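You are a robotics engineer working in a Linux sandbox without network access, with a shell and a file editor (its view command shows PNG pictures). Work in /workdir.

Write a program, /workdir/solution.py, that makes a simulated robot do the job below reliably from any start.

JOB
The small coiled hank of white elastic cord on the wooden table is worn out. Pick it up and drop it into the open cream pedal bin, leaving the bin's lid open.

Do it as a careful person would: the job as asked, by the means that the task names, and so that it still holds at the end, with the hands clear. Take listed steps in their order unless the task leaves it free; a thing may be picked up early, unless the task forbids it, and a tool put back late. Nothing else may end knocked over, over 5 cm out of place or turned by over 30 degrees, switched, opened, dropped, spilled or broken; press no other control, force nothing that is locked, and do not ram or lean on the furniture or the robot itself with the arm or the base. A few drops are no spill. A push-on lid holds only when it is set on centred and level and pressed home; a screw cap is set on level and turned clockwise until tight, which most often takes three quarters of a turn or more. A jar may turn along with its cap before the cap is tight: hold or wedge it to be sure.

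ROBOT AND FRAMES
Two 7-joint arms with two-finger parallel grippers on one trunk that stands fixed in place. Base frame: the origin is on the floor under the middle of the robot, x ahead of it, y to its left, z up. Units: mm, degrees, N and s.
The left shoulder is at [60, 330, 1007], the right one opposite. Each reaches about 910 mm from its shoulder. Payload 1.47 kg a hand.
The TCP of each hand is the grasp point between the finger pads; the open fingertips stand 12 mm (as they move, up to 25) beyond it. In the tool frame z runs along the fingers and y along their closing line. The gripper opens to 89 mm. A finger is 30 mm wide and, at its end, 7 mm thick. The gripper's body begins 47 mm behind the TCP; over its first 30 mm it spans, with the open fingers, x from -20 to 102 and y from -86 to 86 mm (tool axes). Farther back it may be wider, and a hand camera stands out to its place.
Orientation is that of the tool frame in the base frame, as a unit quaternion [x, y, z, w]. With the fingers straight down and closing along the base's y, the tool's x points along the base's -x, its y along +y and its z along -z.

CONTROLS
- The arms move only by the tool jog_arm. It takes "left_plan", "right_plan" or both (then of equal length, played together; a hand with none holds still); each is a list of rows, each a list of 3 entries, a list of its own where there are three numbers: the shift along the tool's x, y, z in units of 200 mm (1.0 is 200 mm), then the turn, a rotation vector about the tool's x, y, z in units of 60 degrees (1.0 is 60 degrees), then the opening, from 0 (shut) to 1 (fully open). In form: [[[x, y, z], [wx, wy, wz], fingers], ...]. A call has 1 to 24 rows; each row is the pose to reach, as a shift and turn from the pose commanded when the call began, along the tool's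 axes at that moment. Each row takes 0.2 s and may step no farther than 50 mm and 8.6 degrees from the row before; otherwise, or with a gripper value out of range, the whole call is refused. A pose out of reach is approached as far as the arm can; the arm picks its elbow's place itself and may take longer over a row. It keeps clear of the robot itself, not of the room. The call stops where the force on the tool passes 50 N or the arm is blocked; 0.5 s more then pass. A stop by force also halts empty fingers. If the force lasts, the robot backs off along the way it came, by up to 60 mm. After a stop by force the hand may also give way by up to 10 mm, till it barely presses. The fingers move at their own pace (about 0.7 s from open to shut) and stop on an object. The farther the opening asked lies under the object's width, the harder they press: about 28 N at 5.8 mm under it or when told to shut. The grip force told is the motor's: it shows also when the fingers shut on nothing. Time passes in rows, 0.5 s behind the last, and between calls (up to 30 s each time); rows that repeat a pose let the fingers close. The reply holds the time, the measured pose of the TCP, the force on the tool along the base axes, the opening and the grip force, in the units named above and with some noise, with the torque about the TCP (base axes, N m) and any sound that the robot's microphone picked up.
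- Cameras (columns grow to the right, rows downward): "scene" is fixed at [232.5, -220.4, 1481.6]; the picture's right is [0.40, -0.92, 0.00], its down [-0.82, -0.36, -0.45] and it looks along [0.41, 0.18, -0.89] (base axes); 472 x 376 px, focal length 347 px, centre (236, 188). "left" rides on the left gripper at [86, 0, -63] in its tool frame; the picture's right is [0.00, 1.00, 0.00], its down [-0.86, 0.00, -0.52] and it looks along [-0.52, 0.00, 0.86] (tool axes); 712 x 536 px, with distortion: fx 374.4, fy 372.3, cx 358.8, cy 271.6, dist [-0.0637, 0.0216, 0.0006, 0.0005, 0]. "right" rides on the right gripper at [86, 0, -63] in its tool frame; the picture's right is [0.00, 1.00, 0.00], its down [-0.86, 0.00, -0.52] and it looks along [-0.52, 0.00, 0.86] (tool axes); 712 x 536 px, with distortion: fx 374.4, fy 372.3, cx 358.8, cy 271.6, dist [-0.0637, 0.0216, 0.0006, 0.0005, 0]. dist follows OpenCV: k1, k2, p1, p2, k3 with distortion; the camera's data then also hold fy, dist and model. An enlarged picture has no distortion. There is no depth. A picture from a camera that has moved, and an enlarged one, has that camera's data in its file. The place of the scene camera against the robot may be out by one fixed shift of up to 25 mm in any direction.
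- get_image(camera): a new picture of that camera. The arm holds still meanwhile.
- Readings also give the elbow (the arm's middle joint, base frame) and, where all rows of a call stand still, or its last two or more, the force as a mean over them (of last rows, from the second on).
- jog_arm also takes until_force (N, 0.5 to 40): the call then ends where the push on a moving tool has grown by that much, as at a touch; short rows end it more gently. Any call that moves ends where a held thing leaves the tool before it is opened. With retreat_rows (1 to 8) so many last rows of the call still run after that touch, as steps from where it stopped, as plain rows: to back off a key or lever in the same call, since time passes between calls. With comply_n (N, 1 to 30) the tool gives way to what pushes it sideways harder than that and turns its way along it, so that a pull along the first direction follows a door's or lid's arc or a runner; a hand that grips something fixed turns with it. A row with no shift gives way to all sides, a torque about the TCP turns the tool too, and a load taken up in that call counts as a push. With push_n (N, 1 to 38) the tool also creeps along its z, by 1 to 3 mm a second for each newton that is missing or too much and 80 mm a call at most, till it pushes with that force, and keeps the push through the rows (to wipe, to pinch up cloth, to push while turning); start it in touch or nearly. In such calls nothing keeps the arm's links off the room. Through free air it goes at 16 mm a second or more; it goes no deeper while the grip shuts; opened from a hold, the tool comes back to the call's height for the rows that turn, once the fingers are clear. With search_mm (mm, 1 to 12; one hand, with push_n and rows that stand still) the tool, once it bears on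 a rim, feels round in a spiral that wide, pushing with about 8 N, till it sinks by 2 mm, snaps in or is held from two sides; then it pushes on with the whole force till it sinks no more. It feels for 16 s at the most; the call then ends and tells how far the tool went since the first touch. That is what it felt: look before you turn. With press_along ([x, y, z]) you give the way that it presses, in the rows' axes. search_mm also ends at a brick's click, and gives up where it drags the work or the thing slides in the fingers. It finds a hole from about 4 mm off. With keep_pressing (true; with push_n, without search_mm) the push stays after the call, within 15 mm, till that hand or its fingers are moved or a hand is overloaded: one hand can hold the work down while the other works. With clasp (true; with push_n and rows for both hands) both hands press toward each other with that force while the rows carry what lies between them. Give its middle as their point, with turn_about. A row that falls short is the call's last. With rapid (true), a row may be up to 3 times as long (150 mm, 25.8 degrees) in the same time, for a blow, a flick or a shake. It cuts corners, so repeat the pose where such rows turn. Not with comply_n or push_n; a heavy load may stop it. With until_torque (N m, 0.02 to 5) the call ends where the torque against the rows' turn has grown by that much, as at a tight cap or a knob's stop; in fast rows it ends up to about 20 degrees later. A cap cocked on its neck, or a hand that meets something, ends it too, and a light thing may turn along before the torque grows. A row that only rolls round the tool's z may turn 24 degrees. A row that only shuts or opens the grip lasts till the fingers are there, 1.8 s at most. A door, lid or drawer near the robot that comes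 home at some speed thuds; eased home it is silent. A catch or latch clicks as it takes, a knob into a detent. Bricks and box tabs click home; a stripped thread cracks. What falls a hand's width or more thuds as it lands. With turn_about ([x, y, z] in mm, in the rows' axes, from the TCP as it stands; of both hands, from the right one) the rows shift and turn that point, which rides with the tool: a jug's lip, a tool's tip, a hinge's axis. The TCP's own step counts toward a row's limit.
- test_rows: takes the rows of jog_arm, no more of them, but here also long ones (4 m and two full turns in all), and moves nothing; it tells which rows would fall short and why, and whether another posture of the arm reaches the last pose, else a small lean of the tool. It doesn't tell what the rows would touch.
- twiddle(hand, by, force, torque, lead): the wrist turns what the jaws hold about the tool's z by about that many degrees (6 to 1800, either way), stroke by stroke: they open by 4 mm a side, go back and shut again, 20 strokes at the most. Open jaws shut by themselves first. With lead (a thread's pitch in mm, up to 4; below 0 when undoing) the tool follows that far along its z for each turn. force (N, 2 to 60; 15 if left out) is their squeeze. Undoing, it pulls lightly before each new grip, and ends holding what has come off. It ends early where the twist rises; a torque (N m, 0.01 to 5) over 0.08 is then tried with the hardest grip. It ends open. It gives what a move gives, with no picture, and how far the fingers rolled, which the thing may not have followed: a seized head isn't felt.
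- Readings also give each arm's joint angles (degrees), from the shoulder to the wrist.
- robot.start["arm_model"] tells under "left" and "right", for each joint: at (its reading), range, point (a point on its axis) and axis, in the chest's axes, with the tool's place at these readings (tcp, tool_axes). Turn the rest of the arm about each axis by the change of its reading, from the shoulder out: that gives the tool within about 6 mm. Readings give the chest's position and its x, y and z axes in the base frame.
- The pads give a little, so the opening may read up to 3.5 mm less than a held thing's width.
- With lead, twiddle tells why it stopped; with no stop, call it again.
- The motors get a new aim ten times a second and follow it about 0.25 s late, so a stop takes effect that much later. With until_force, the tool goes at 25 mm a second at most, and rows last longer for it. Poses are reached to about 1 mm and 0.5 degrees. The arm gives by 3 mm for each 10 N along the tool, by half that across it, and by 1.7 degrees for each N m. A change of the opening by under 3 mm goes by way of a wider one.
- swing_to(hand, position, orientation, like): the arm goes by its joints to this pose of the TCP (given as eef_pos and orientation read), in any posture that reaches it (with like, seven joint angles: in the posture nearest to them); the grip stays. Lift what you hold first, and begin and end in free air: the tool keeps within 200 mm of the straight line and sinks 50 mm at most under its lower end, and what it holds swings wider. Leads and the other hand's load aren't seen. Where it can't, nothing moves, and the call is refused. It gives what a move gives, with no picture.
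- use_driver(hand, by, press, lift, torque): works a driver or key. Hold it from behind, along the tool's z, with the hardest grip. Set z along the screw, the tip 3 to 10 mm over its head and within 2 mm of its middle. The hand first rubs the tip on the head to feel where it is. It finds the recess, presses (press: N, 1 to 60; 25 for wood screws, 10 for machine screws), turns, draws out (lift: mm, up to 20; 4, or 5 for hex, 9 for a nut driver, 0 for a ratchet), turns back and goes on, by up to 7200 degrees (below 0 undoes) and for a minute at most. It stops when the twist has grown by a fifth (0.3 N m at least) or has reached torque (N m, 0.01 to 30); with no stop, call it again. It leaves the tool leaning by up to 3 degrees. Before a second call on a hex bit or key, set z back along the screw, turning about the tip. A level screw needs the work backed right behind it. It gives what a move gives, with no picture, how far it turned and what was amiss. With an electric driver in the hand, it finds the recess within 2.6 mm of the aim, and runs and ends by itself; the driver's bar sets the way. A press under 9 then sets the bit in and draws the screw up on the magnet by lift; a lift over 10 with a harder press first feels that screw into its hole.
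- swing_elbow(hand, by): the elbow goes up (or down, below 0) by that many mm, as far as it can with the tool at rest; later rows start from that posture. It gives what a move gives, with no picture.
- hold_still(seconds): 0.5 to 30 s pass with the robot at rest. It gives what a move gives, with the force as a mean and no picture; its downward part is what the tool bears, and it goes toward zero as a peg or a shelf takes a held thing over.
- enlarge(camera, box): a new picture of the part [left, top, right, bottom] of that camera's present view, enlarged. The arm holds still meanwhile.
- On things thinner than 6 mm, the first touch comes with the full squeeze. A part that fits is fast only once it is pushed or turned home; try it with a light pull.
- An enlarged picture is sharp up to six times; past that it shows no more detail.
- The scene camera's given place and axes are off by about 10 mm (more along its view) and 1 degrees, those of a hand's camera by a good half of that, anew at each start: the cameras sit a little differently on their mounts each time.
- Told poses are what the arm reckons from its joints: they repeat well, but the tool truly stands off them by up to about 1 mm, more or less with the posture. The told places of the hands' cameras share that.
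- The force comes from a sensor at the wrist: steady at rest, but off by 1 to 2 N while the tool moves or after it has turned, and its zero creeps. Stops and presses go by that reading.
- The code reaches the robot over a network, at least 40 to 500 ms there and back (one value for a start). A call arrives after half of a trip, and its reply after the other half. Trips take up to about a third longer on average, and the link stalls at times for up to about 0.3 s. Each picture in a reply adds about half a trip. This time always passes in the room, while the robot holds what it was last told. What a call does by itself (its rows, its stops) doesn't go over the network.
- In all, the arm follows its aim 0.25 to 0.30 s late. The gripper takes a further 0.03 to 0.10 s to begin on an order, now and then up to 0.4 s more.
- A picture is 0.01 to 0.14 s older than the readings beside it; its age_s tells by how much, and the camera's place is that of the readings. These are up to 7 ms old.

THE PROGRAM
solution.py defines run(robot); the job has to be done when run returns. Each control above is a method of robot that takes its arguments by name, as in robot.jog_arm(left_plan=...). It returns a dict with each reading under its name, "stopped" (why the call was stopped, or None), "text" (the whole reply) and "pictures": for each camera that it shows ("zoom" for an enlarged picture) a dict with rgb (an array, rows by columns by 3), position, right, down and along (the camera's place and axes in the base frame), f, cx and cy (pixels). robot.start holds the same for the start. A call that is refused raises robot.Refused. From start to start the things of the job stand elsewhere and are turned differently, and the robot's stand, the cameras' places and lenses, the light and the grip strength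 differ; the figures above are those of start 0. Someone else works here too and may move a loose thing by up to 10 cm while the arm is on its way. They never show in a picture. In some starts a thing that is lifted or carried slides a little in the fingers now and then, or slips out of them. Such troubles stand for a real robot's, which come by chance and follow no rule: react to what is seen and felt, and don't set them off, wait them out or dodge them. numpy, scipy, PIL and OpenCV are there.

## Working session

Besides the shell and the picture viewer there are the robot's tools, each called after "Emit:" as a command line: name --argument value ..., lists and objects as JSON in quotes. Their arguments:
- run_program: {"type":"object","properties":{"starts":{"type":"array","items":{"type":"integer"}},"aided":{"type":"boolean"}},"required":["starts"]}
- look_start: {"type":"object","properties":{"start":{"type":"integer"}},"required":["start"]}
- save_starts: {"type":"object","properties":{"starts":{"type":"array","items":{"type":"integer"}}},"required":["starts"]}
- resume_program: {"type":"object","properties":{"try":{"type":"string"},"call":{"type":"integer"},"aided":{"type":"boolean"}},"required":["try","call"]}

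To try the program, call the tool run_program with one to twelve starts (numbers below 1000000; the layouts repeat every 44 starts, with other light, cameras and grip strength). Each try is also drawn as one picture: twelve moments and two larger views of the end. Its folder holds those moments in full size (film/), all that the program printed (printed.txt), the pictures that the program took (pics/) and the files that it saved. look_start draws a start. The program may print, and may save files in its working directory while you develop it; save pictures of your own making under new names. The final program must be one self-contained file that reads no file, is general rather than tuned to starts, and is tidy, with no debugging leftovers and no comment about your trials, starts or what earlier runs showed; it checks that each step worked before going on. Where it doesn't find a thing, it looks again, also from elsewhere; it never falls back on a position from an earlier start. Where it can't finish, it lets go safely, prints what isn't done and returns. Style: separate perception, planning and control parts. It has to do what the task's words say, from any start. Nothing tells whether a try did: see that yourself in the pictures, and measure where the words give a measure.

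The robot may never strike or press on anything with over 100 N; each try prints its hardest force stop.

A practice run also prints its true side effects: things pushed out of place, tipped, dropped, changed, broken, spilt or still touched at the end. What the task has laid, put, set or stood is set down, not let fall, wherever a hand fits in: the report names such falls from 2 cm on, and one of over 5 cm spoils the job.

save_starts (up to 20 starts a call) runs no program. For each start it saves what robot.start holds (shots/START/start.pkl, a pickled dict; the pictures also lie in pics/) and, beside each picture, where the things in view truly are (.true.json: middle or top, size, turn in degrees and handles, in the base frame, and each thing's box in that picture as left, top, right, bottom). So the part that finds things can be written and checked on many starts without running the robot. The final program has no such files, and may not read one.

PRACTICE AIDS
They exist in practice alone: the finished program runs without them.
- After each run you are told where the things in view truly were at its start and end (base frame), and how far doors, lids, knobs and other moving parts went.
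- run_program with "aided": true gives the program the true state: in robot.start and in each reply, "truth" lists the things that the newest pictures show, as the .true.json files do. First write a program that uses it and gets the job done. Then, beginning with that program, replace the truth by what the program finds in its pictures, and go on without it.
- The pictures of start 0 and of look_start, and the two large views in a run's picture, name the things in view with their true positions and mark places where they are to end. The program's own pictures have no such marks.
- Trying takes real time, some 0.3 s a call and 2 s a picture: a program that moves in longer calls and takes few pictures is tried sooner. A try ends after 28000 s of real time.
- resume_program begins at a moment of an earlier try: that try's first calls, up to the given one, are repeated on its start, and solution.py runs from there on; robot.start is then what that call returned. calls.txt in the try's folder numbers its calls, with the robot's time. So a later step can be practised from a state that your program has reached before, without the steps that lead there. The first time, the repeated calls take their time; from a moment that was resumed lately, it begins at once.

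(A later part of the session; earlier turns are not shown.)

Emit:
run_program --starts '[268,277,271,274,275,279,288,265,267,286,293,280]'

```text
start 268: the program ran to its end; ended at 261 s after 156 calls; force stops 0; side effects: none; picture: runs/077_start268/film.png
truly, at the start (base frame, mm): elastic cord hank middle [760.0, 83.0, 753.0], turned -160.0 degrees; pedal bin middle [508.0, -185.0, 172.0], turned -131.0 degrees
truly, at the end (base frame, mm): elastic cord hank middle [488.0, -184.0, 26.0], turned -122.0 degrees; pedal bin middle [508.0, -185.0, 172.0], turned -131.0 degrees
truly, parts that move: pedal bin lid turns from 0 (shut) to 94 (open) degrees: 94 at the start, 94 to 94 on the way, 94 at the end; left craft cupboard door turns from 0 (shut) to 108 (open) degrees: 0 at the start, 0 to 0 on the way, 0 at the end
Done: the hank lies in the bin.

start 277: the program ran to its end; ended at 205 s after 104 calls; force stops 0; side effects: none; picture: runs/077_start277/film.png
truly, at the start (base frame, mm): elastic cord hank middle [759.0, 61.0, 753.0], turned 98.0 degrees; pedal bin middle [729.0, -303.0, 172.0], turned 151.0 degrees; sponge middle [840.0, -585.0, 816.0]
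truly, at the end (base frame, mm): elastic cord hank middle [721.0, -205.0, 26.0], turned 123.0 degrees; pedal bin middle [729.0, -303.0, 172.0], turned 151.0 degrees
truly, parts that move: die press lever turns from 0 (shut) to 36 (open) degrees: -0 at the start, -0 to -0 on the way, -0 at the end; pedal bin lid turns from 0 (shut) to 94 (open) degrees: 93.6 at the start, 93.6 to 93.6 on the way, 93.6 at the end; left craft cupboard door turns from 0 (shut) to 108 (open) degrees: -0 at the start, -0 to -0 on the way, -0 at the end
Done: the hank lies in the bin.

start 271: the program ran to its end; ended at 282 s after 145 calls; force stops 0; side effects: none; picture: runs/077_start271/film.png
truly, at the start (base frame, mm): elastic cord hank middle [790.0, 117.0, 753.0], turned 177.0 degrees; pedal bin middle [438.0, -137.0, 172.0], turned -73.0 degrees
truly, at the end (base frame, mm): elastic cord hank middle [511.0, -209.0, 26.0], turned 121.0 degrees; pedal bin middle [438.0, -137.0, 172.0], turned -73.0 degrees
truly, parts that move: pedal bin lid turns from 0 (shut) to 94 (open) degrees: 94 at the start, 94 to 94 on the way, 94 at the end
Done: the hank lies in the bin.

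start 274: the program ran to its end; ended at 170 s after 97 calls; force stops 0; side effects: none; picture: runs/077_start274/film.png
truly, at the start (base frame, mm): elastic cord hank middle [745.0, 79.0, 753.0], turned 104.0 degrees; pedal bin middle [423.0, -79.0, 172.0], turned 70.0 degrees; cotton square middle [996.0, -170.0, 763.0], its own corners [[994.0, -25.0, 764.0], [857.0, -160.0, 763.0], [994.0, -302.0, 763.0], [1132.0, -166.0, 763.0]], 100% lying open; wool pressing mat middle [1003.0, -171.0, 756.0], turned -135.0 degrees
truly, at the end (base frame, mm): elastic cord hank middle [369.0, -143.0, 26.0], turned -107.0 degrees; pedal bin middle [423.0, -79.0, 172.0], turned 70.0 degrees
truly, parts that move: pedal bin lid turns from 0 (shut) to 94 (open) degrees: 94 at the start, 94 to 94 on the way, 94 at the end
Done: the hank lies in the bin.

start 275: the program ran to its end; ended at 276 s after 156 calls; force stops 0; side effects: none; picture: runs/077_start275/film.png
truly, at the start (base frame, mm): elastic cord hank middle [600.0, 325.0, 753.0], turned 13.0 degrees; pedal bin middle [514.0, -362.0, 172.0], turned 134.0 degrees
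truly, at the end (base frame, mm): elastic cord hank middle [490.0, -256.0, 32.0], turned 53.0 degrees; pedal bin middle [514.0, -362.0, 172.0], turned 134.0 degrees
truly, parts that move: die press lever turns from 0 (shut) to 36 (open) degrees: -0 at the start, -0 to -0 on the way, -0 at the end; pedal bin lid turns from 0 (shut) to 94 (open) degrees: 94 at the start, 94 to 94 on the way, 94 at the end
Done: the hank lies in the bin.

start 279: the program ran to its end; ended at 461 s after 222 calls; force stops 1, the hardest at 69 N; side effects: none; picture: runs/077_start279/film.png
truly, at the start (base frame, mm): elastic cord hank middle [452.0, 266.0, 753.0], turned 1.0 degrees; pedal bin middle [531.0, -401.0, 172.0], turned 128.0 degrees; cotton square middle [675.0, 34.0, 763.0], its own corners [[571.0, 135.0, 764.0], [569.0, -58.0, 763.0], [766.0, -61.0, 763.0], [768.0, 133.0, 763.0]], 100% lying open; wool pressing mat middle [680.0, 38.0, 756.0], turned -90.0 degrees; stiff felt square middle [715.0, 225.0, 751.0], turned -96.0 degrees; die press lever middle [756.0, 330.0, 881.0], turned to -0.0 degrees (shut 0.0, open 36.0); stiff felt square middle [783.0, 225.0, 751.0], turned -87.0 degrees
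truly, at the end (base frame, mm): elastic cord hank middle [517.0, -438.0, 27.0], turned 135.0 degrees; pedal bin middle [532.0, -430.0, 172.0], turned 113.0 degrees; tailor's chalk middle [611.0, 532.0, 753.0], turned -70.0 degrees
truly, parts that move: die press lever turns from 0 (shut) to 36 (open) degrees: -0 at the start, -0 to -0 on the way, -0 at the end; pedal bin lid turns from 0 (shut) to 94 (open) degrees: 94 at the start, 94 to 94 on the way, 94 at the end; left craft cupboard door turns from 0 (shut) to 108 (open) degrees: 0 at the start, 0 to 0 on the way, 0 at the end
Done: the hank lies in the bin.

start 288: the program ran to its end; ended at 342 s after 192 calls; force stops 0; side effects: none; picture: runs/077_start288/film.png
truly, at the start (base frame, mm): elastic cord hank middle [722.0, 100.0, 753.0], turned 99.0 degrees; pedal bin middle [485.0, -338.0, 172.0], turned -56.0 degrees
truly, at the end (base frame, mm): elastic cord hank middle [537.0, -364.0, 26.0], turned -13.0 degrees; pedal bin middle [485.0, -338.0, 172.0], turned -56.0 degrees
truly, parts that move: pedal bin lid turns from 0 (shut) to 94 (open) degrees: 94 at the start, 94 to 94 on the way, 94 at the end; left craft cupboard door turns from 0 (shut) to 108 (open) degrees: 0 at the start, 0 to 0 on the way, 0 at the end
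Done: the hank lies in the bin.

start 265: the program ran to its end; ended at 230 s after 128 calls; force stops 0; side effects: none; picture: runs/077_start265/film.png
truly, at the start (base frame, mm): elastic cord hank middle [675.0, 309.0, 753.0], turned -128.0 degrees; pedal bin middle [340.0, -431.0, 172.0], turned 28.0 degrees; cotton square middle [775.0, 34.0, 763.0], its own corners [[671.0, 135.0, 764.0], [669.0, -58.0, 763.0], [866.0, -61.0, 763.0], [868.0, 132.0, 763.0]], 100% lying open; wool pressing mat middle [780.0, 38.0, 756.0], turned -90.0 degrees
truly, at the end (base frame, mm): elastic cord hank middle [307.0, -489.0, 26.0], turned 46.0 degrees; pedal bin middle [340.0, -431.0, 172.0], turned 28.0 degrees
truly, parts that move: die press lever turns from 0 (shut) to 36 (open) degrees: -0 at the start, -0 to -0 on the way, -0 at the end; pedal bin lid turns from 0 (shut) to 94 (open) degrees: 94 at the start, 94 to 94 on the way, 94 at the end; pedal turns from 0 (shut) to 6 (open) degrees: -0 at the start, -0 to -0 on the way, -0 at the end
Done: the hank lies in the bin.

start 267: the program ran to its end; ended at 185 s after 110 calls; force stops 0; side effects: none; picture: runs/077_start267/film.png
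truly, at the start (base frame, mm): elastic cord hank middle [464.0, 632.0, 753.0], turned -26.0 degrees; pedal bin middle [581.0, -58.0, 172.0], turned 77.0 degrees; die press lever middle [584.0, 768.0, 881.0], turned to -0.0 degrees (shut 0.0, open 36.0); stiff felt square middle [629.0, 665.0, 751.0], turned -51.0 degrees; cotton square middle [736.0, 502.0, 763.0], its own corners [[590.0, 500.0, 764.0], [726.0, 362.0, 763.0], [868.0, 499.0, 763.0], [732.0, 637.0, 763.0]], 100% lying open; wool pressing mat middle [737.0, 508.0, 756.0], turned -45.0 degrees; stiff felt square middle [677.0, 713.0, 751.0], turned -42.0 degrees; tailor's chalk middle [338.0, 808.0, 753.0], turned -25.0 degrees
truly, at the end (base frame, mm): elastic cord hank middle [592.0, -80.0, 27.0], turned -82.0 degrees; pedal bin middle [581.0, -58.0, 172.0], turned 77.0 degrees; die press lever middle [584.0, 768.0, 881.0], turned to -0.0 degrees (shut 0.0, open 36.0); tailor's chalk middle [338.0, 808.0, 753.0], turned -25.0 degrees
truly, parts that move: die press lever turns from 0 (shut) to 36 (open) degrees: -0 at the start, -0 to -0 on the way, -0 at the end; pedal bin lid turns from 0 (shut) to 94 (open) degrees: 94 at the start, 94 to 94 on the way, 94 at the end
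Done: the hank lies in the bin.

start 286: the program ran to its end; ended at 182 s after 109 calls; force stops 0; side effects: none; picture: runs/077_start286/film.png
truly, at the start (base frame, mm): elastic cord hank middle [832.0, 256.0, 753.0], turned -76.0 degrees; pedal bin middle [518.0, -262.0, 172.0], turned 105.0 degrees; cotton square middle [926.0, -100.0, 763.0], its own corners [[924.0, 46.0, 764.0], [786.0, -90.0, 763.0], [923.0, -231.0, 763.0], [1061.0, -96.0, 763.0]], 100% lying open; wool pressing mat middle [932.0, -100.0, 756.0], turned -135.0 degrees
truly, at the end (base frame, mm): elastic cord hank middle [480.0, -225.0, 27.0], turned -174.0 degrees; pedal bin middle [509.0, -271.0, 172.0], turned 95.0 degrees
truly, parts that move: pedal bin lid turns from 0 (shut) to 94 (open) degrees: 94 at the start, 94 to 94 on the way, 94 at the end; left craft cupboard door turns from 0 (shut) to 108 (open) degrees: 0 at the start, 0 to 0 on the way, 0 at the end
Done: the hank lies in the bin.

start 293: the program ran to its end; ended at 236 s after 125 calls; force stops 0; side effects: none; picture: runs/077_start293/film.png
truly, at the start (base frame, mm): elastic cord hank middle [747.0, 6.0, 753.0], turned -54.0 degrees; pedal bin middle [414.0, -225.0, 172.0], turned -3.0 degrees; sponge middle [876.0, -550.0, 816.0]
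truly, at the end (base frame, mm): elastic cord hank middle [350.0, -168.0, 26.0], turned -180.0 degrees; pedal bin middle [414.0, -225.0, 172.0], turned -3.0 degrees
truly, parts that move: pedal bin lid turns from 0 (shut) to 94 (open) degrees: 94 at the start, 94 to 94 on the way, 94 at the end; left craft cupboard door turns from 0 (shut) to 108 (open) degrees: 0 at the start, 0 to 0 on the way, 0 at the end
Done: the hank lies in the bin.

start 280: the program ran to its end; ended at 156 s after 92 calls; force stops 0; side effects: none; picture: runs/077_start280/film.png
truly, at the start (base frame, mm): elastic cord hank middle [909.0, 168.0, 753.0], turned -164.0 degrees; pedal bin middle [606.0, -255.0, 172.0], turned -69.0 degrees
truly, at the end (base frame, mm): elastic cord hank middle [992.0, 144.0, 753.0], turned 177.0 degrees; pedal bin middle [606.0, -255.0, 172.0], turned -69.0 degrees
truly, parts that move: pedal bin lid turns from 0 (shut) to 94 (open) degrees: 94 at the start, 94 to 94 on the way, 94 at the end
Not done: putting the hank into the bin, because neither hand has a free way to the hank and on to the bin.
```

```bash
cd /workdir; for s in 279 286; do echo "=== $s"; grep -E "^plan_job|confirm_bin" runs/077_start$s/trace.txt | cut -c1-420; awk '/^deliver\(/{on=1} on{print substr($0,1,330)} /shows_in_bin|^deliver ->/{on=0}' runs/077_start$s/trace.txt | grep -E "jog_arm|deliver" ; done
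```

```text
=== 279
  confirm_bin([ 522. -404.  345.], arr(184247, 3)) -> Bin([ 522. -404.  345.] None)
plan_job(Hank([452.2 266.5 753.9] yaw 2 side 1 sc 0.84), left, [], [], 0) -> Plan(left>right cost 0.55 n 20 Pose([452.2 266.5 780.4] -24 0)..Pose([479.7 241.7 829.4] 72 -30)) STANDBY Pose([479.6  72.9 862.5] 69 90 r90) TRAY Pose([489.6 269.6 862.5] 72 90 r90) END Pose([ 522.  -404.   487.5] 60 90 r90)
  confirm_bin([ 522. -432.  345.], arr(191129, 3)) -> Bin([ 522. -432.  345.] 201.0)
plan_job(Hank([343.  339.6 748. ] yaw -148 side 1 sc 0.81), left, [], [Pose([489.6 269.6 862.5] 72 90 r90)], 0) -> Plan(right>left cost 3.66 n 3 Pose([343.  339.6 789.5] 6 10)..Pose([390.  310.  789.5] 0 10))
plan_job(Hank([382.  310.9 755.7] yaw -154 side 1 sc 0.81), left, [], [Pose([489.6 269.6 862.5] 72 90 r90)], 1) -> Plan(left>right cost 1.25 n 10 Pose([382.  310.9 782.2] 0 0)..Pose([451.8 290.  831.8] 24 -30)) STANDBY Pose([448.1  53.5 865. ] 5 90 r-90) TRAY Pose([478.4 302.6 865. ] 24 90 r-90) END Pose([ 522. -432.  590.] -36 90 r-90)
deliver(right, [27: ..Pose([ 522.  -404.   487.5] 60 90 r90)]) ...
    #74 t145.0 jog_arm right n22 [497.9, -296.1, 862.3] ask 3.5 gap 6.0 gf 24.2 F [0.8, -0.4, -0.2] el [ 260. -342. 1227.] q [  5  34 -36 136  97 108 -74]  
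    #75 t149.8 jog_arm right n24 [518.2, -429.1, 598.0] ask 3.5 gap 6.0 gf 25.0 F [11.4, -2.0, 0.7] el [ 337. -438. 1000.] q [-16  82 -28  92 101 108 -79] stopped in row 20 (right hand): the force on the tool passed its limit ['stops so far: 1, the hardest at 69 N']
    #76 t155.3 jog_arm right n24 [481.6, 231.3, 916.7] ask 3.5 gap 6.0 gf 25.3 F [0.5, -0.8, 0.0] el [ 205. -181. 1220.] q [ 46  34   0 112 152  63 -76]  ['stops so far: 1, the hardest at 69 N']
        #77 t158.4 jog_arm right n11 [482.1, 231.3, 916.8] ask 3.5 gap 6.0 gf 24.7 F [0.7, -0.3, -0.2] el [ 232. -206. 1216.] q [ 32  36  15 111 148  59   0]  ['stops so far: 1, the hardest at 69 N']
      #78 t160.2 jog_arm right n3 [481.5, 231.3, 917.2] ask 55.0 gap 55.5 gf 0.1 F [0.9, -0.3, -0.4] el [ 232. -206. 1216.] q [ 32  35  15 112 148  59   0]  ['heard: thud', 'stops so far: 1, the hardest at 69 N']
      #79 t163.2 jog_arm right n11 [481.9, 230.9, 916.8] ask 55.0 gap 55.5 gf 0.1 F [0.2, -1.1, -0.4] el [ 204. -180. 1220.] q [ 46  34  -1 112 151  64 -75]  ['stops so far: 1, the hardest at 69 N']
deliver -> False
deliver(right, [27: ..Pose([ 522. -432.  590.] -36 90 r-90)]) ...
    #199 t416.1 jog_arm right n22 [464.6, -204.4, 865.1] ask 3.5 gap 6.4 gf 25.1 F [-0.4, -0.3, -0.3] el [ 130. -210. 1270.] q [  66   18  -16  156 -112   83   86]  ['stops so far: 1, the hardest at 69 N']
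    #200 t421.7 jog_arm right n24 [503.0, -417.0, 589.9] ask 3.5 gap 6.4 gf 24.9 F [-0.3, -0.4, -0.2] el [ 302. -157.  997.] q [  38   82  -14  117 -112   84  113]  ['stops so far: 1, the hardest at 69 N']
      #201 t424.7 jog_arm right n11 [502.8, -416.6, 589.7] ask 3.5 gap 6.4 gf 25.2 F [0.1, 0.1, -0.5] el [ 280. -131.  987.] q [  46   84  -19  117 -107   77   35]  ['stops so far: 1, the hardest at 69 N']
    #202 t426.4 jog_arm right n3 [502.7, -416.5, 589.7] ask 55.0 gap 55.2 gf 0.0 F [0.0, 0.1, -0.4] el [ 280. -131.  987.] q [  45   84  -19  117 -107   77   35]  ['heard: thud', 'stops so far: 1, the hardest at 69 N']
    #203 t427.6 jog_arm right n2 [502.7, -416.5, 589.7] ask 55.0 gap 55.2 gf 0.1 F [0.1, 0.2, -0.3] el [ 280. -131.  987.] q [  45   84  -19  117 -107   77   35]  ['stops so far: 1, the hardest at 69 N']
    #204 t430.8 jog_arm right n12 [502.4, -416.8, 668.6] ask 55.0 gap 55.2 gf 0.1 F [0.2, -0.2, -0.4] el [ 288. -151. 1075.] q [  41   67  -18  131 -114   81  112]  ['stops so far: 1, the hardest at 69 N']
    #205 t437.2 jog_arm right n24 [455.3, 292.6, 865.0] ask 55.0 gap 55.2 gf 0.1 F [-0.3, -0.3, -0.2] el [ 136.  -85. 1158.] q [  74   49   -6   94 -126   63   64]  ['stops so far: 1, the hardest at 69 N']
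      #206 t438.4 jog_arm right n2 [455.2, 292.7, 865.0] ask 55.0 gap 55.2 gf 0.1 F [-0.5, -0.1, 0.0] el [ 136.  -85. 1158.] q [  74   49   -6   94 -126   63   64]  ['stops so far: 1, the hardest at 69 N']
        #207 t439.6 jog_arm right n2 [455.2, 292.7, 865.0] ask 55.0 gap 55.2 gf 0.0 F [-0.6, -0.3, -0.2] el [ 136.  -85. 1158.] q [  74   49   -6   94 -126   63   64]  ['stops so far: 1, the hardest at 69 N']
      #208 t441.0 jog_arm right n3 [455.2, 292.7, 865.0] ask 55.0 gap 55.2 gf 0.1 F [-0.7, -0.2, -0.1] el [ 136.  -85. 1158.] q [  74   49   -6   94 -126   63   64]  ['stops so far: 1, the hardest at 69 N']
      #209 t442.0 jog_arm right n1 [455.2, 292.7, 865.0] ask 55.0 gap 55.2 gf 0.2 F [-0.6, -0.2, -0.3] el [ 136.  -85. 1158.] q [  74   49   -6   94 -126   63   64]  ['stops so far: 1, the hardest at 69 N']
=== 286
  confirm_bin([ 514. -264.  345.], arr(189253, 3)) -> Bin([ 514. -264.  345.] None)
plan_job(Hank([829.  258.1 750.8] yaw -78 side 1 sc 0.79), left, [], [], 0) -> Plan(left>right cost 2.33 n 17 Pose([829.  258.1 777.3] 54 35)..Pose([732.4  81.  822.5] 78 -30)) STANDBY Pose([675.7 -33.8 861. ] 74 90 r90) TRAY Pose([736.5 100.4 861. ] 78 90 r90) END Pose([ 514. -264.  486.] 60 90 r90)
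deliver(right, [22: ..Pose([ 514. -264.  486.] 60 90 r90)]) ...
    #86 t141.0 jog_arm right n12 [571.9, -188.6, 861.2] ask 3.5 gap 6.4 gf 26.9 F [2.4, -3.4, 0.2] el [ 259. -362. 1226.] q [ -9  32  -2 127 103  86 -70]  
    #87 t146.5 jog_arm right n24 [501.8, -285.9, 486.5] ask 3.5 gap 6.4 gf 26.6 F [4.8, -5.0, 2.1] el [ 318. -437.  904.] q [-21 100  -6  80  99  96 -89]  
      #88 t149.4 jog_arm right n11 [501.0, -286.2, 486.6] ask 3.5 gap 6.4 gf 27.4 F [3.3, -2.6, 1.6] el [ 313. -448.  904.] q [-24 100  -4  80  96  94  -9]  
    #89 t151.2 jog_arm right n3 [500.8, -286.1, 486.5] ask 55.0 gap 55.2 gf 0.0 F [3.3, -2.5, 1.9] el [ 313. -448.  904.] q [-24 100  -4  80  96  94 -10]  ['heard: thud']
    #90 t152.2 jog_arm right n2 [500.8, -286.1, 486.5] ask 55.0 gap 55.2 gf 0.1 F [3.3, -2.6, 1.7] el [ 313. -448.  904.] q [-24 100  -4  80  96  94 -10]  
    #91 t154.4 jog_arm right n7 [501.0, -286.3, 512.9] ask 55.0 gap 55.2 gf 0.0 F [2.8, -3.5, 0.9] el [ 323. -446.  931.] q [-23  95  -5  86  98  95 -62]  
    #92 t159.9 jog_arm right n24 [731.3, 74.1, 860.9] ask 55.0 gap 55.2 gf 0.0 F [2.7, -3.7, 0.5] el [ 338. -257. 1086.] q [ 14  65   6  67 106  66 -46]  
      #93 t161.0 jog_arm right n2 [731.1, 75.0, 861.2] ask 55.0 gap 55.2 gf 0.2 F [2.1, -3.7, 0.7] el [ 337. -257. 1086.] q [ 14  64   6  67 106  66 -47]  
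        #94 t162.1 jog_arm right n2 [731.1, 75.0, 861.2] ask 55.0 gap 55.2 gf 0.0 F [2.4, -3.5, 0.7] el [ 337. -257. 1086.] q [ 14  64   6  67 106  66 -47]  
      #95 t163.5 jog_arm right n3 [731.1, 75.0, 861.2] ask 55.0 gap 55.2 gf 0.0 F [2.3, -3.6, 0.6] el [ 337. -257. 1086.] q [ 14  64   6  67 106  66 -47]  
      #96 t164.3 jog_arm right n1 [731.1, 75.0, 861.2] ask 55.0 gap 55.2 gf 0.0 F [2.1, -3.6, 0.5] el [ 337. -257. 1086.] q [ 14  64   6  67 106  66 -47]  
```

```bash
cd /workdir && s=280; grep -E "^(plan_job|pick_up|reach_for|stand_by|hand_over|look_for_hank ->)|left the tool|pinch\(|  find_hank" runs/077_start$s/trace.txt | cut -c1-260; grep -E "stopped" runs/077_start279/trace.txt | grep -v "changed by" | cut -c1-330
```

```text
  find_hank([920. 146. 750.], 40) -> Hank([918.3 146.  750. ] yaw -160 side 1 sc 0.88)
  find_hank([918.3 146.  750. ], 400) -> Hank([903.7 164.4 750. ] yaw -162 side 1 sc 0.83)
  find_hank([903.7 164.4 753.1], 60) -> Hank([903.1 164.3 753.1] yaw -162 side 1 sc 0.83)
look_for_hank -> Hank([903.1 164.3 753.1] yaw -162 side 1 sc 0.83)
plan_job(Hank([903.1 164.3 753.1] yaw -162 side 1 sc 0.83), left, [], [], 0) -> Plan(left>right cost 2.55 n 20 Pose([903.1 164.3 779.6] -12 45)..Pose([714.   50.7 823.2] 72 -30)) STANDBY Pose([669.4 -72.1 862.7] 69 90 r90) TRAY Pose([719.6  69.6 862.7] 72 90 r
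reach_for(left, Hank([903.1 164.3 753.1] yaw -162 side 1 sc 0.83), Pose([903.1 164.3 779.6] -12 45)) ...
  find_hank([903.1 164.3 753.1], 40) -> Hank([906.9 165.5 753.1] yaw -164 side 1 sc 0.88)
reach_for -> Hank([906.9 165.5 753.1] yaw -164 side 1 sc 0.88)
stand_by(right, Handover(entry=Pose(tip=array([ 669.4,  -72.1, 1075. ]), heading=np.float64(68.57142857142857), tilt=np.float64(90.0), roll=np.float64(90.0)), approach=[Pose(tip=array([669.4, -72.1, 862.7]), heading=np.float64(68.57142857142857), tilt=np.float
stand_by -> True
pick_up(left, Hank([906.9 165.5 753.1] yaw -164 side 1 sc 0.88), Pose([903.1 164.3 779.6] -12 45), 30.0) ...
  find_hank([906.9 165.5 753. ], 40) -> None
pick_up -> False
  find_hank([903.1 164.3 748.2], 400) -> Hank([986.8 141.7 748.2] yaw 178 side 1 sc 0.77)
  find_hank([986.8 141.7 752.4], 60) -> Hank([984.9 141.5 752.4] yaw 176 side 1 sc 0.77)
look_for_hank -> Hank([984.9 141.5 752.4] yaw 176 side 1 sc 0.77)
plan_job(Hank([984.9 141.5 752.4] yaw 176 side 1 sc 0.77), left, [], [], 0) -> None
plan_job(Hank([984.9 141.5 752.4] yaw 176 side 1 sc 0.77), left, [], [], 0) -> None
  find_hank([984.9 141.5 748.2], 400) -> Hank([987.4 141.3 748.2] yaw -180 side 1 sc 0.78)
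  find_hank([987.4 141.3 751.6], 60) -> Hank([985.9 141.1 751.6] yaw 178 side 1 sc 0.78)
look_for_hank -> Hank([985.9 141.1 751.6] yaw 178 side 1 sc 0.78)
plan_job(Hank([985.9 141.1 751.6] yaw 178 side 1 sc 0.78), left, [], [], 0) -> None
plan_job(Hank([985.9 141.1 751.6] yaw 178 side 1 sc 0.78), left, [], [], 0) -> None
    #75 t149.8 jog_arm right n24 [518.2, -429.1, 598.0] ask 3.5 gap 6.0 gf 25.0 F [11.4, -2.0, 0.7] el [ 337. -438. 1000.] q [-16  82 -28  92 101 108 -79] stopped in row 20 (right hand): the force on the tool passed its limit ['stops so far: 1, the hardest at 69 N']
```

```bash
cd /workdir && wc -l src/*.py && cat src/d_bin.py
```

```text
  131 src/0_head.py
   80 src/a_view.py
   25 src/b_stereo.py
  103 src/c_hank.py
   76 src/d_bin.py
  119 src/e_terrain.py
  537 src/p_plan.py
  206 src/r_arm.py
  276 src/s_job.py
 1553 total
@dataclass
class Bin:
    centre: np.ndarray  # the middle of the rim
    lid_side: float = None  # bearing of the upright lid from there; None where furniture hides it

    @property
    def rim(self):
        return self.centre + BIN_RADIUS * level(np.arange(0, 360, 3.0))

    @property
    def bottom(self):
        return at_height(self.centre, BIN_BOTTOM + HANK_THICKNESS / 2)

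    @property
    def lid_edge(self):
        if self.lid_side is None:
            return np.empty((0, 3))
        turn = np.radians(np.arange(-20, 201, 3))[:, None]
        middle = at_height(self.centre + LID_OFFSET * level(self.lid_side), LID_LEVEL)
        return middle + BIN_RADIUS * (np.cos(turn) * level(self.lid_side + 90) + np.sin(turn) * UP)


def bin_mouths(view, around, radius, least_score):
    """Middles of dark discs as wide and as high as the bin's mouth, the most convincing first."""
    step, pad = 4.0, 40
    grid = level_grid(at_height(around, BIN_HEIGHT), radius + pad * step, step)
    shown = view.shows(grid)
    light = np.log(cv2.GaussianBlur(view.colours(grid).mean(2), (0, 0), 0.7) + 8)
    dark = np.clip((np.log(np.percentile(view.rgb, 85)) - light - 0.7) / 0.6, 0, 1)

    def beside(image, angle, distance):
        x, y = pad + np.round(level(angle)[:2] * distance / step).astype(int)
        return image[y:y + len(image) - 2 * pad, x:x + len(image) - 2 * pad]

    total, count = 0.0, 0
    for angle in np.arange(0, 360, 7.5):
        inside = np.max([beside(light, angle, BIN_RADIUS - inset) for inset in (14, 24)], axis=0)
        outside = np.max([beside(light, angle, BIN_RADIUS + outset) for outset in (-2, 2, 8)], axis=0)
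        visible = beside(shown, angle, BIN_RADIUS - 24) & beside(shown, angle, BIN_RADIUS + 8)
        total = total + visible * np.clip((outside - inside) / 0.7, 0, 1) * beside(dark, angle, BIN_RADIUS - 19)
        count = count + visible
    scores = cv2.GaussianBlur(total / np.maximum(count, 30), (0, 0), 0.8)
    peaks = (scores == ndimage.maximum_filter(scores, 41)) & (scores > least_score)
    return list(grid[pad:-pad, pad:-pad][peaks][np.argsort(-scores[peaks])])


def confirm_bin(centre, points):
    """The bin with its lid's side, if the surface points show a raised rim round this mouth."""
    near = points[span(points, centre) < 2 * BIN_RADIUS]
    on_rim = (np.abs(span(near, centre) - BIN_RADIUS) < 25) & (np.abs(near[:, 2] - BIN_HEIGHT) < 60)
    if on_rim.sum() < 300:
        return None
    weights = (1, 1, 0.4)
    raised = cKDTree(near[near[:, 2] > BIN_HEIGHT + 50] * weights)

    def support(option):
        return np.clip(1 - raised.query(option.lid_edge * weights)[0] / 40, 0, 1).mean()

    best = max((Bin(centre, float(side)) for side in range(0, 360, 3)), key=support)
    return best if support(best) > 0.4 else Bin(centre)


def band_shows_in(bin_, view):
    return len(pink_spots(view, bin_.bottom, BIN_RADIUS, 1, 0.18)) > 0


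def cord_has_come_into(bin_, before, after):
    """Whether something bright has appeared on the bin's bottom, off the shiny bar, between views from one place."""
    grid = level_grid(bin_.bottom, BIN_RADIUS, 0.5)
    old, new = (cv2.GaussianBlur(np.log(view.colours(grid).mean(2) + 8), (0, 0), 1.0) for view in (before, after))
    inside = (span(grid, bin_.bottom) < BIN_RADIUS - 5) & before.shows(grid) & after.shows(grid)
    widened = cv2.dilate(old, np.ones((5, 5)))
    dull, gain = widened < np.median(old) + 0.4, new - widened - np.median(new - old)
    return np.count_nonzero(inside & dull & (gain > 0.2)) > 40
```

```bash
cd /workdir && cat src/s_job.py
```

```text
class Job:
    """The steps of the job, each one checked, and what has been learnt about the room."""
    MOST_ATTEMPTS = 20
    MOST_MISSES = 2  # at one place, before the hank is nudged

    def __init__(self, robot):
        self.robot = robot
        self.arms = {hand: Arm(robot, hand) for hand in SHOULDERS}
        self.clouds, self.terrain, self.bin = {}, None, None
        self.first_scene, self.empty_bin = None, None  # views that later ones are compared with
        self.table_height = USUAL_TABLE_HEIGHT
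        self.hand, self.place = None, None  # the hand whose turn it is, and where the hank is expected
        self.misses, self.failed_trays, self.relays = [], [], 0

    def do(self):
        for arm in self.arms.values():
            arm.set_gap(OPEN_GAP)
            arm.rise()
        for _ in range(self.MOST_ATTEMPTS):
            hank, plan = self.choose_plan()
            if hank is None or self.attempt(hank, plan):
                return
            self.park(but=self.hand)
        raise Halt("the hank could not be held all the way to the bin")

    def choose_plan(self):
        """The hank and a plan for it, after a fresh look at the whole room if need be; neither if it is in the bin."""
        for afresh in (False, True):
            if afresh or self.bin is None:
                self.clouds, self.terrain = {}, None
                self.find_bin()
            hank = self.look_for_hank()
            if hank is None:
                return None, None
            self.terrain = Terrain(self.clouds.values(), self.bin, self.table_height)
            missed = [pose for lie, pose in self.misses if lie.lies_as(hank, 10)]
            for tight_spot in (None, hank.centre):
                self.terrain.tight_spot = tight_spot
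                plan = plan_job(hank, self.terrain, self.hand, missed, self.failed_trays, self.relays)
                if plan:
                    return hank, plan
        raise Halt("neither hand has a free way to the hank and on to the bin")

    def attempt(self, hank, plan):
        """Carry out the plan as far as it works; tell whether the hank ended in the bin."""
        if plan.hand != self.hand:
            self.survey(plan.hand, hank.centre)
        arm, self.hand = self.arms[plan.hand], plan.hand
        misses_here = sum(span(lie.centre, hank.centre) < 12 for lie, _ in self.misses)
        if misses_here >= self.MOST_MISSES and self.nudge(arm, hank):
            self.misses.clear()
            return False
        sighted, taker = self.reach_for(arm, hank, plan.poses[0]), self.arms[other(arm.hand)]
        if sighted and plan.handover and not self.stand_by(taker, plan.handover):
            return False
        if not (sighted and self.pick_up(arm, sighted, plan.poses[0], plan.poses[0].tip[2] - hank.ground)):
            self.misses.append((hank, plan.poses[0]))
            return False
        if plan.handover:
            return self.hand_over(arm, taker, plan) and self.deliver(taker, plan.handover.carry)
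        if plan.next_hand is None:
            return self.deliver(arm, plan.poses)
        self.relay(arm, plan)
        return False

    def finish(self):
        for arm in self.arms.values():
            if arm.holds():
                arm.set_down()
        self.park()

    def park(self, but=None):
        for hand, arm in self.arms.items():
            if hand != but:
                arm.park(self.terrain)

    def scene(self):
        return View(self.robot.get_image(camera="scene")["pictures"]["scene"])

    def survey(self, hand, target):
        """Take a stereo pair from above the target; return its last view and its surface points."""
        self.park(but=hand)
        arm, (first_pose, second_pose) = self.arms[hand], stereo_poses(hand, target)
        arm.rise(self.terrain)
        if not arm.swing(first_pose):
            raise Halt(f"the {hand} hand was stopped on its way to look")
        first = arm.look()
        if not arm.follow([second_pose]):
            raise Halt(f"the {hand} hand was stopped while it looked")
        second = arm.look()
        first.shift = second.shift
        points = stereo_points(first, second)
        self.clouds[(hand, *np.round(target[:2] / 100))] = points  # a new look at a place replaces the old one
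        return second, points

    def find_bin(self):
        """Check from above what looks like the bin to the scene camera, then search the whole floor ahead."""
        self.park()
        self.first_scene = self.scene()
        for place in bin_mouths(self.first_scene, WORK_MIDDLE, WORK_RADIUS, 0.3)[:3] + SEARCH_PLACES:
            for _ in range(2):
                view, points = self.survey(nearest_hand(place), place)
                found = (confirm_bin(mouth, points) for mouth in bin_mouths(view, place, 400, 0.5))
                self.bin = next(filter(None, found), None)
                if self.bin is None:
                    break
                if span(self.bin.centre, place) < 100:
                    self.empty_bin = self.look_into_bin()
                    return
                place = self.bin.centre
        raise Halt("the open bin was not found")

    def likely_places(self):
        """Where to look for the hank and with which hand, in turn; ends early if it shows in the bin."""
        if self.place is not None:
            yield self.hand, self.place
            if self.shows_in_bin():
                return
        self.park()
        scene = self.scene()
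        for spot, _ in pink_spots(scene, at_height(WORK_MIDDLE, self.table_height), WORK_RADIUS, 6, 0.03):
            hank = find_hank(enlarged(self.robot, "scene", scene, spot), spot, 40)
            if hank:
                yield nearest_hand(hank.centre), hank.centre
        for place in SEARCH_PLACES:
            yield nearest_hand(place), place
        raise Halt("the hank was found neither on the table nor in the bin")

    def look_for_hank(self):
        """The hank, with a hand standing above it, or None if it already lies in the bin."""
        for hand, place in self.likely_places():
            hank = self.survey_hank(hand, at_height(place, self.table_height))
            if hank and span(hank.centre, place) > 100:
                hank = self.survey_hank(hand, hank.centre)
            if hank:
                if self.terrain is None:
                    self.survey(hand, 0.6 * hank.centre + 0.2 * (SHOULDERS[hand] + self.bin.centre))
                self.hand, self.place = hand, hank.centre
                return hank
        return None

    def survey_hank(self, hand, place):
        """The hank near this place, or None; the first look at it also measures the table's height."""
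        view, points = self.survey(hand, place)
        if self.terrain is not None:
            return hank_on_ground(view, levelled(points, self.table_height), place)
        hank = hank_on_ground(view, points, place)
        if hank:
            self.table_height = table_level(points, hank)
        return hank

    @staticmethod
    def sight(arm, hank, height, tolerance):
        """The hank as the hand's camera shows it from close by, or None if it no longer lies as it did."""
        again = find_hank(arm.look(), at_height(hank.centre, height), 40)
        return again if again and again.lies_as(hank, tolerance) else None

    def reach_for(self, arm, hank, start):
        """Hover above the hank in the orientation of `start`; return it as it shows from there, or None."""
        above = grasp_pose(hank, start.heading, start.tilt).raised(CARRY_HEIGHT)
        way = plan_travel(arm.hand, arm.pose, above, self.terrain)
        return self.sight(arm, hank, hank.centre[2], 25) if way and arm.follow(way) else None

    def stand_by(self, taker, handover):
        """Bring the wide open hand close, so that the hank need not wait for it; tell whether it got there."""
        taker.set_gap(FULL_GAP)
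        if taker.swing(handover.entry) and taker.follow(handover.approach[:1], stride=CAREFUL_STRIDE):
            return True
        self.failed_trays.append(handover.approach[-1])
        return False

    def pick_up(self, arm, hank, start, lift):
        """Grasp the hank in the orientation of `start` and lift it; on failure the hand ends open, over the table."""
        above, expected_ground = grasp_pose(hank, start.heading, start.tilt).raised(CARRY_HEIGHT), hank.ground
        ground = arm.touch_down() if arm.follow([above]) else None
        if ground is not None and (hank := self.sight(arm, hank, ground + HANK_THICKNESS / 2, 14)):
            grasp = grasp_pose(hank, start.heading, start.tilt)
            above = grasp.raised(CARRY_HEIGHT)
            if arm.pinch(grasp, hank.width(start.heading + 90)):
                self.table_height += ground - expected_ground
                if arm.follow([grasp.raised(lift)]) and arm.holds():
                    return True
        arm.set_gap(OPEN_GAP)
        arm.follow([above])
        return False

    def nudge(self, arm, hank):
        """Push the hank off whatever it leans on, so that it lies flat; tell whether the fingers could get at it."""
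        sweep = plan_nudge(arm.hand, hank, self.terrain)
        way = sweep and plan_travel(arm.hand, arm.pose, sweep[0].raised(CARRY_HEIGHT), self.terrain)
        if not (way and arm.follow(way)):
            return False
        arm.set_gap(4)
        if arm.touch_down() is not None and arm.follow([arm.pose.raised(GROUND_CLEARANCE)]):
            arm.follow([replace(sweep[1], tip=at_height(sweep[1].tip, arm.pose.tip[2]))], stride=4.0, until_force=4)
        arm.follow([arm.pose.raised(CARRY_HEIGHT)])
        arm.set_gap(OPEN_GAP)
        return True

    def relay(self, arm, plan):
        """Lay the hank where the next hand can take it."""
        if not arm.go_on(plan.poses):
            arm.go_back(plan.poses)
        arm.set_down()
        self.hand, self.place, self.relays = plan.next_hand, arm.pose.tip, self.relays + 1

    def hand_over(self, giver, taker, plan):
        """Lay the hank on the taker's lower pad, then grip it there by its flat sides; tell whether that holds."""
        giving, approach = plan.poses[-1], plan.handover.approach
        arrived = follow_together(self.robot, {giver: plan.poses[1:], taker: approach[1:]})
        may_lie_on_pad = not giver.holds() and span(taker.pose.tip, approach[-1].tip) < 30
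        if not (arrived or may_lie_on_pad):
            taker.go_back(approach)
            giver.go_back(plan.poses)
            if giver.holds():
                self.failed_trays.append(approach[-1])
            giver.set_down()
            return False
        giver.set_gap(giver.read("finger_gap") + 10)
        giver.follow([giving.withdrawn(GIVING_BACKOFF)])
        taker.follow([plan.handover.shutting], stride=15.0)
        taker.set_gap(FLAT_GRIP_GAP)
        giver.follow([retreat_pose(giver.hand, giving)])
        giver.park(self.terrain)
        self.place = giving.tip
        if taker.holds():
            return True
        self.failed_trays.append(approach[-1])
        return False

    def deliver(self, arm, poses):
        """Let the hank go low over the bin's mouth, or else put it back; tell whether it shows in the bin."""
        if self.bin_is_in_place():
            arm.go_on(poses, stride=CAREFUL_STRIDE if arm.pose.roll else ROW_LENGTH)
        tip = arm.pose.tip
        if span(tip, poses[-1].tip) < 20 and tip[2] < poses[-1].tip[2] + 100:
            arm.let_go()
        kept = arm.holds()
        arm.go_back(poses)
        arm.set_down()
        if kept:
            self.bin = None
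            self.failed_trays += [pose for pose in poses[:1] if pose.roll]
        return not kept and self.shows_in_bin()

    def bin_is_in_place(self):
        """False if the scene camera shows the mouth well away from where it showed it before."""
        before, now = (bin_mouths(view, self.bin.centre, 150, 0.5) for view in (self.first_scene, self.scene()))
        return not (before and now) or span(before[0], now[0]) < 40

    def bin_bottom(self, arm):
        return enlarged(self.robot, arm.hand, arm.look(), level_grid(self.bin.bottom, BIN_RADIUS, BIN_RADIUS))

    def look_into_bin(self):
        hand = nearest_hand(self.bin.centre)
        self.survey(hand, self.bin.centre)
        return self.bin_bottom(self.arms[hand])

    def shows_in_bin(self):
        """Whether the hank shows from above, by its band or, if the pedal's bar hides that, by its white cord."""
        view = self.look_into_bin()
        self.empty_bin.shift = view.shift
        return band_shows_in(self.bin, view) or cord_has_come_into(self.bin, self.empty_bin, view)


def run(robot):
    job = Job(robot)
    try:
        job.do()
        print("Done: the hank lies in the bin.")
    except (Halt, robot.Refused) as reason:
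        print(f"Not done: putting the hank into the bin, because {reason}.")
    try:
        job.finish()
    except (Halt, robot.Refused) as reason:
        print(f"Not done: parking the hands, because {reason}.")
```

```bash
cd /workdir && grep -H "confirm_bin" runs/07[4-7]_start*/trace.txt | cut -c1-260
```

```text
runs/074_start156/trace.txt:  confirm_bin([ 482. -332.  345.], arr(188075, 3)) -> Bin([ 482. -332.  345.] 33.0)
runs/074_start160/trace.txt:  confirm_bin([382.  68. 345.], arr(172469, 3)) -> Bin([382.  68. 345.] 147.0)
runs/074_start179/trace.txt:  confirm_bin([578. -56. 345.], arr(182946, 3)) -> Bin([578. -56. 345.] 168.0)
runs/074_start180/trace.txt:  confirm_bin([ 506. -180.  345.], arr(201707, 3)) -> Bin([ 506. -180.  345.] 318.0)
runs/074_start183/trace.txt:  confirm_bin([ 442. -128.  345.], arr(190105, 3)) -> Bin([ 442. -128.  345.] 12.0)
runs/074_start184/trace.txt:  confirm_bin([ 682. -156.  345.], arr(206162, 3)) -> Bin([ 682. -156.  345.] None)
runs/074_start189/trace.txt:  confirm_bin([ 722. -300.  345.], arr(203441, 3)) -> Bin([ 722. -300.  345.] 240.0)
runs/074_start190/trace.txt:  confirm_bin([ 582. -196.  345.], arr(187999, 3)) -> Bin([ 582. -196.  345.] 0.0)
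runs/074_start191/trace.txt:  confirm_bin([ 530. -408.  345.], arr(193025, 3)) -> Bin([ 530. -408.  345.] 216.0)
runs/074_start192/trace.txt:  confirm_bin([ 598. -260.  345.], arr(177577, 3)) -> Bin([ 598. -260.  345.] 18.0)
runs/074_start195/trace.txt:  confirm_bin([ 554. -128.  345.], arr(245627, 3)) -> Bin([ 554. -128.  345.] 201.0)
runs/074_start201/trace.txt:  confirm_bin([446. 104. 345.], arr(233538, 3)) -> Bin([446. 104. 345.] 123.0)
runs/075_start220/trace.txt:  confirm_bin([ 538. -220.  345.], arr(191320, 3)) -> Bin([ 538. -220.  345.] 342.0)
runs/075_start221/trace.txt:  confirm_bin([ 334. -432.  345.], arr(195110, 3)) -> Bin([ 334. -432.  345.] 114.0)
runs/075_start222/trace.txt:  confirm_bin([406. -76. 345.], arr(202032, 3)) -> Bin([406. -76. 345.] 132.0)
runs/075_start225/trace.txt:  confirm_bin([ 378. -216.  345.], arr(175723, 3)) -> Bin([ 378. -216.  345.] 357.0)
runs/075_start226/trace.txt:  confirm_bin([ 614. -284.  345.], arr(176388, 3)) -> Bin([ 614. -284.  345.] 306.0)
runs/075_start229/trace.txt:  confirm_bin([ 562. -208.  345.], arr(199228, 3)) -> Bin([ 562. -208.  345.] 114.0)
runs/075_start230/trace.txt:  confirm_bin([426. -72. 345.], arr(213127, 3)) -> Bin([426. -72. 345.] 159.0)
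runs/075_start231/trace.txt:  confirm_bin([ 514. -352.  345.], arr(208580, 3)) -> Bin([ 514. -352.  345.] 225.0)
runs/075_start232/trace.txt:  confirm_bin([ 410. -180.  345.], arr(187317, 3)) -> Bin([ 410. -180.  345.] 9.0)
runs/075_start237/trace.txt:  confirm_bin([ 462. -292.  345.], arr(175105, 3)) -> Bin([ 462. -292.  345.] 174.0)
runs/075_start238/trace.txt:  confirm_bin([394.  92. 345.], arr(216153, 3)) -> Bin([394.  92. 345.] 99.0)
runs/075_start240/trace.txt:  confirm_bin([ 506. -144.  345.], arr(192363, 3)) -> Bin([ 506. -144.  345.] 204.0)
runs/076_start241/trace.txt:  confirm_bin([ 430. -172.  345.], arr(226609, 3)) -> Bin([ 430. -172.  345.] 342.0)
runs/076_start242/trace.txt:  confirm_bin([ 514. -260.  345.], arr(195064, 3)) -> Bin([ 514. -260.  345.] 195.0)
runs/076_start243/trace.txt:  confirm_bin([ 638. -336.  345.], arr(201261, 3)) -> Bin([ 638. -336.  345.] 276.0)
runs/076_start246/trace.txt:  confirm_bin([ 566. -304.  345.], arr(203009, 3)) -> Bin([ 566. -304.  345.] 6.0)
runs/076_start247/trace.txt:  confirm_bin([ 550. -108.  345.], arr(198484, 3)) -> Bin([ 550. -108.  345.] 108.0)
runs/076_start249/trace.txt:  confirm_bin([ 414. -232.  345.], arr(183042, 3)) -> Bin([ 414. -232.  345.] 84.0)
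runs/076_start264/trace.txt:  confirm_bin([ 518. -212.  345.], arr(173085, 3)) -> Bin([ 518. -212.  345.] 339.0)
runs/076_start268/trace.txt:  confirm_bin([ 510. -184.  345.], arr(185302, 3)) -> Bin([ 510. -184.  345.] 318.0)
runs/076_start271/trace.txt:  confirm_bin([ 442. -136.  345.], arr(184962, 3)) -> Bin([ 442. -136.  345.] 12.0)
runs/076_start277/trace.txt:  confirm_bin([ 726. -304.  345.], arr(212440, 3)) -> Bin([ 726. -304.  345.] 237.0)
runs/076_start278/trace.txt:  confirm_bin([ 582. -196.  345.], arr(167715, 3)) -> Bin([ 582. -196.  345.] 6.0)
runs/076_start289/trace.txt:  confirm_bin([442.  96. 345.], arr(227520, 3)) -> Bin([442.  96. 345.] 129.0)
runs/077_start265/trace.txt:  confirm_bin([ 338. -432.  345.], arr(191280, 3)) -> Bin([ 338. -432.  345.] 117.0)
runs/077_start267/trace.txt:  confirm_bin([582. -60. 345.], arr(266292, 3)) -> Bin([582. -60. 345.] 168.0)
runs/077_start268/trace.txt:  confirm_bin([ 510. -184.  345.], arr(185463, 3)) -> Bin([ 510. -184.  345.] 318.0)
runs/077_start271/trace.txt:  confirm_bin([ 438. -148.  345.], arr(183953, 3)) -> Bin([ 438. -148.  345.] 12.0)
runs/077_start274/trace.txt:  confirm_bin([426. -80. 345.], arr(210132, 3)) -> Bin([426. -80. 345.] 159.0)
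runs/077_start275/trace.txt:  confirm_bin([ 510. -360.  345.], arr(205507, 3)) -> Bin([ 510. -360.  345.] 222.0)
runs/077_start277/trace.txt:  confirm_bin([ 726. -304.  345.], arr(212713, 3)) -> Bin([ 726. -304.  345.] 237.0)
runs/077_start279/trace.txt:  confirm_bin([ 522. -404.  345.], arr(184247, 3)) -> Bin([ 522. -404.  345.] None)
runs/077_start279/trace.txt:  confirm_bin([ 522. -432.  345.], arr(191129, 3)) -> Bin([ 522. -432.  345.] 201.0)
runs/077_start280/trace.txt:  confirm_bin([ 598. -260.  345.], arr(187284, 3)) -> Bin([ 598. -260.  345.] 21.0)
runs/077_start280/trace.txt:  confirm_bin([ 598. -260.  345.], arr(179409, 3)) -> Bin([ 598. -260.  345.] 21.0)
runs/077_start286/trace.txt:  confirm_bin([ 514. -264.  345.], arr(189253, 3)) -> Bin([ 514. -264.  345.] None)
runs/077_start288/trace.txt:  confirm_bin([ 478. -328.  345.], arr(175640, 3)) -> Bin([ 478. -328.  345.] 33.0)
runs/077_start293/trace.txt:  confirm_bin([ 422. -208.  345.], arr(161696, 3)) -> Bin([ 422. -208.  345.] 87.0)
```

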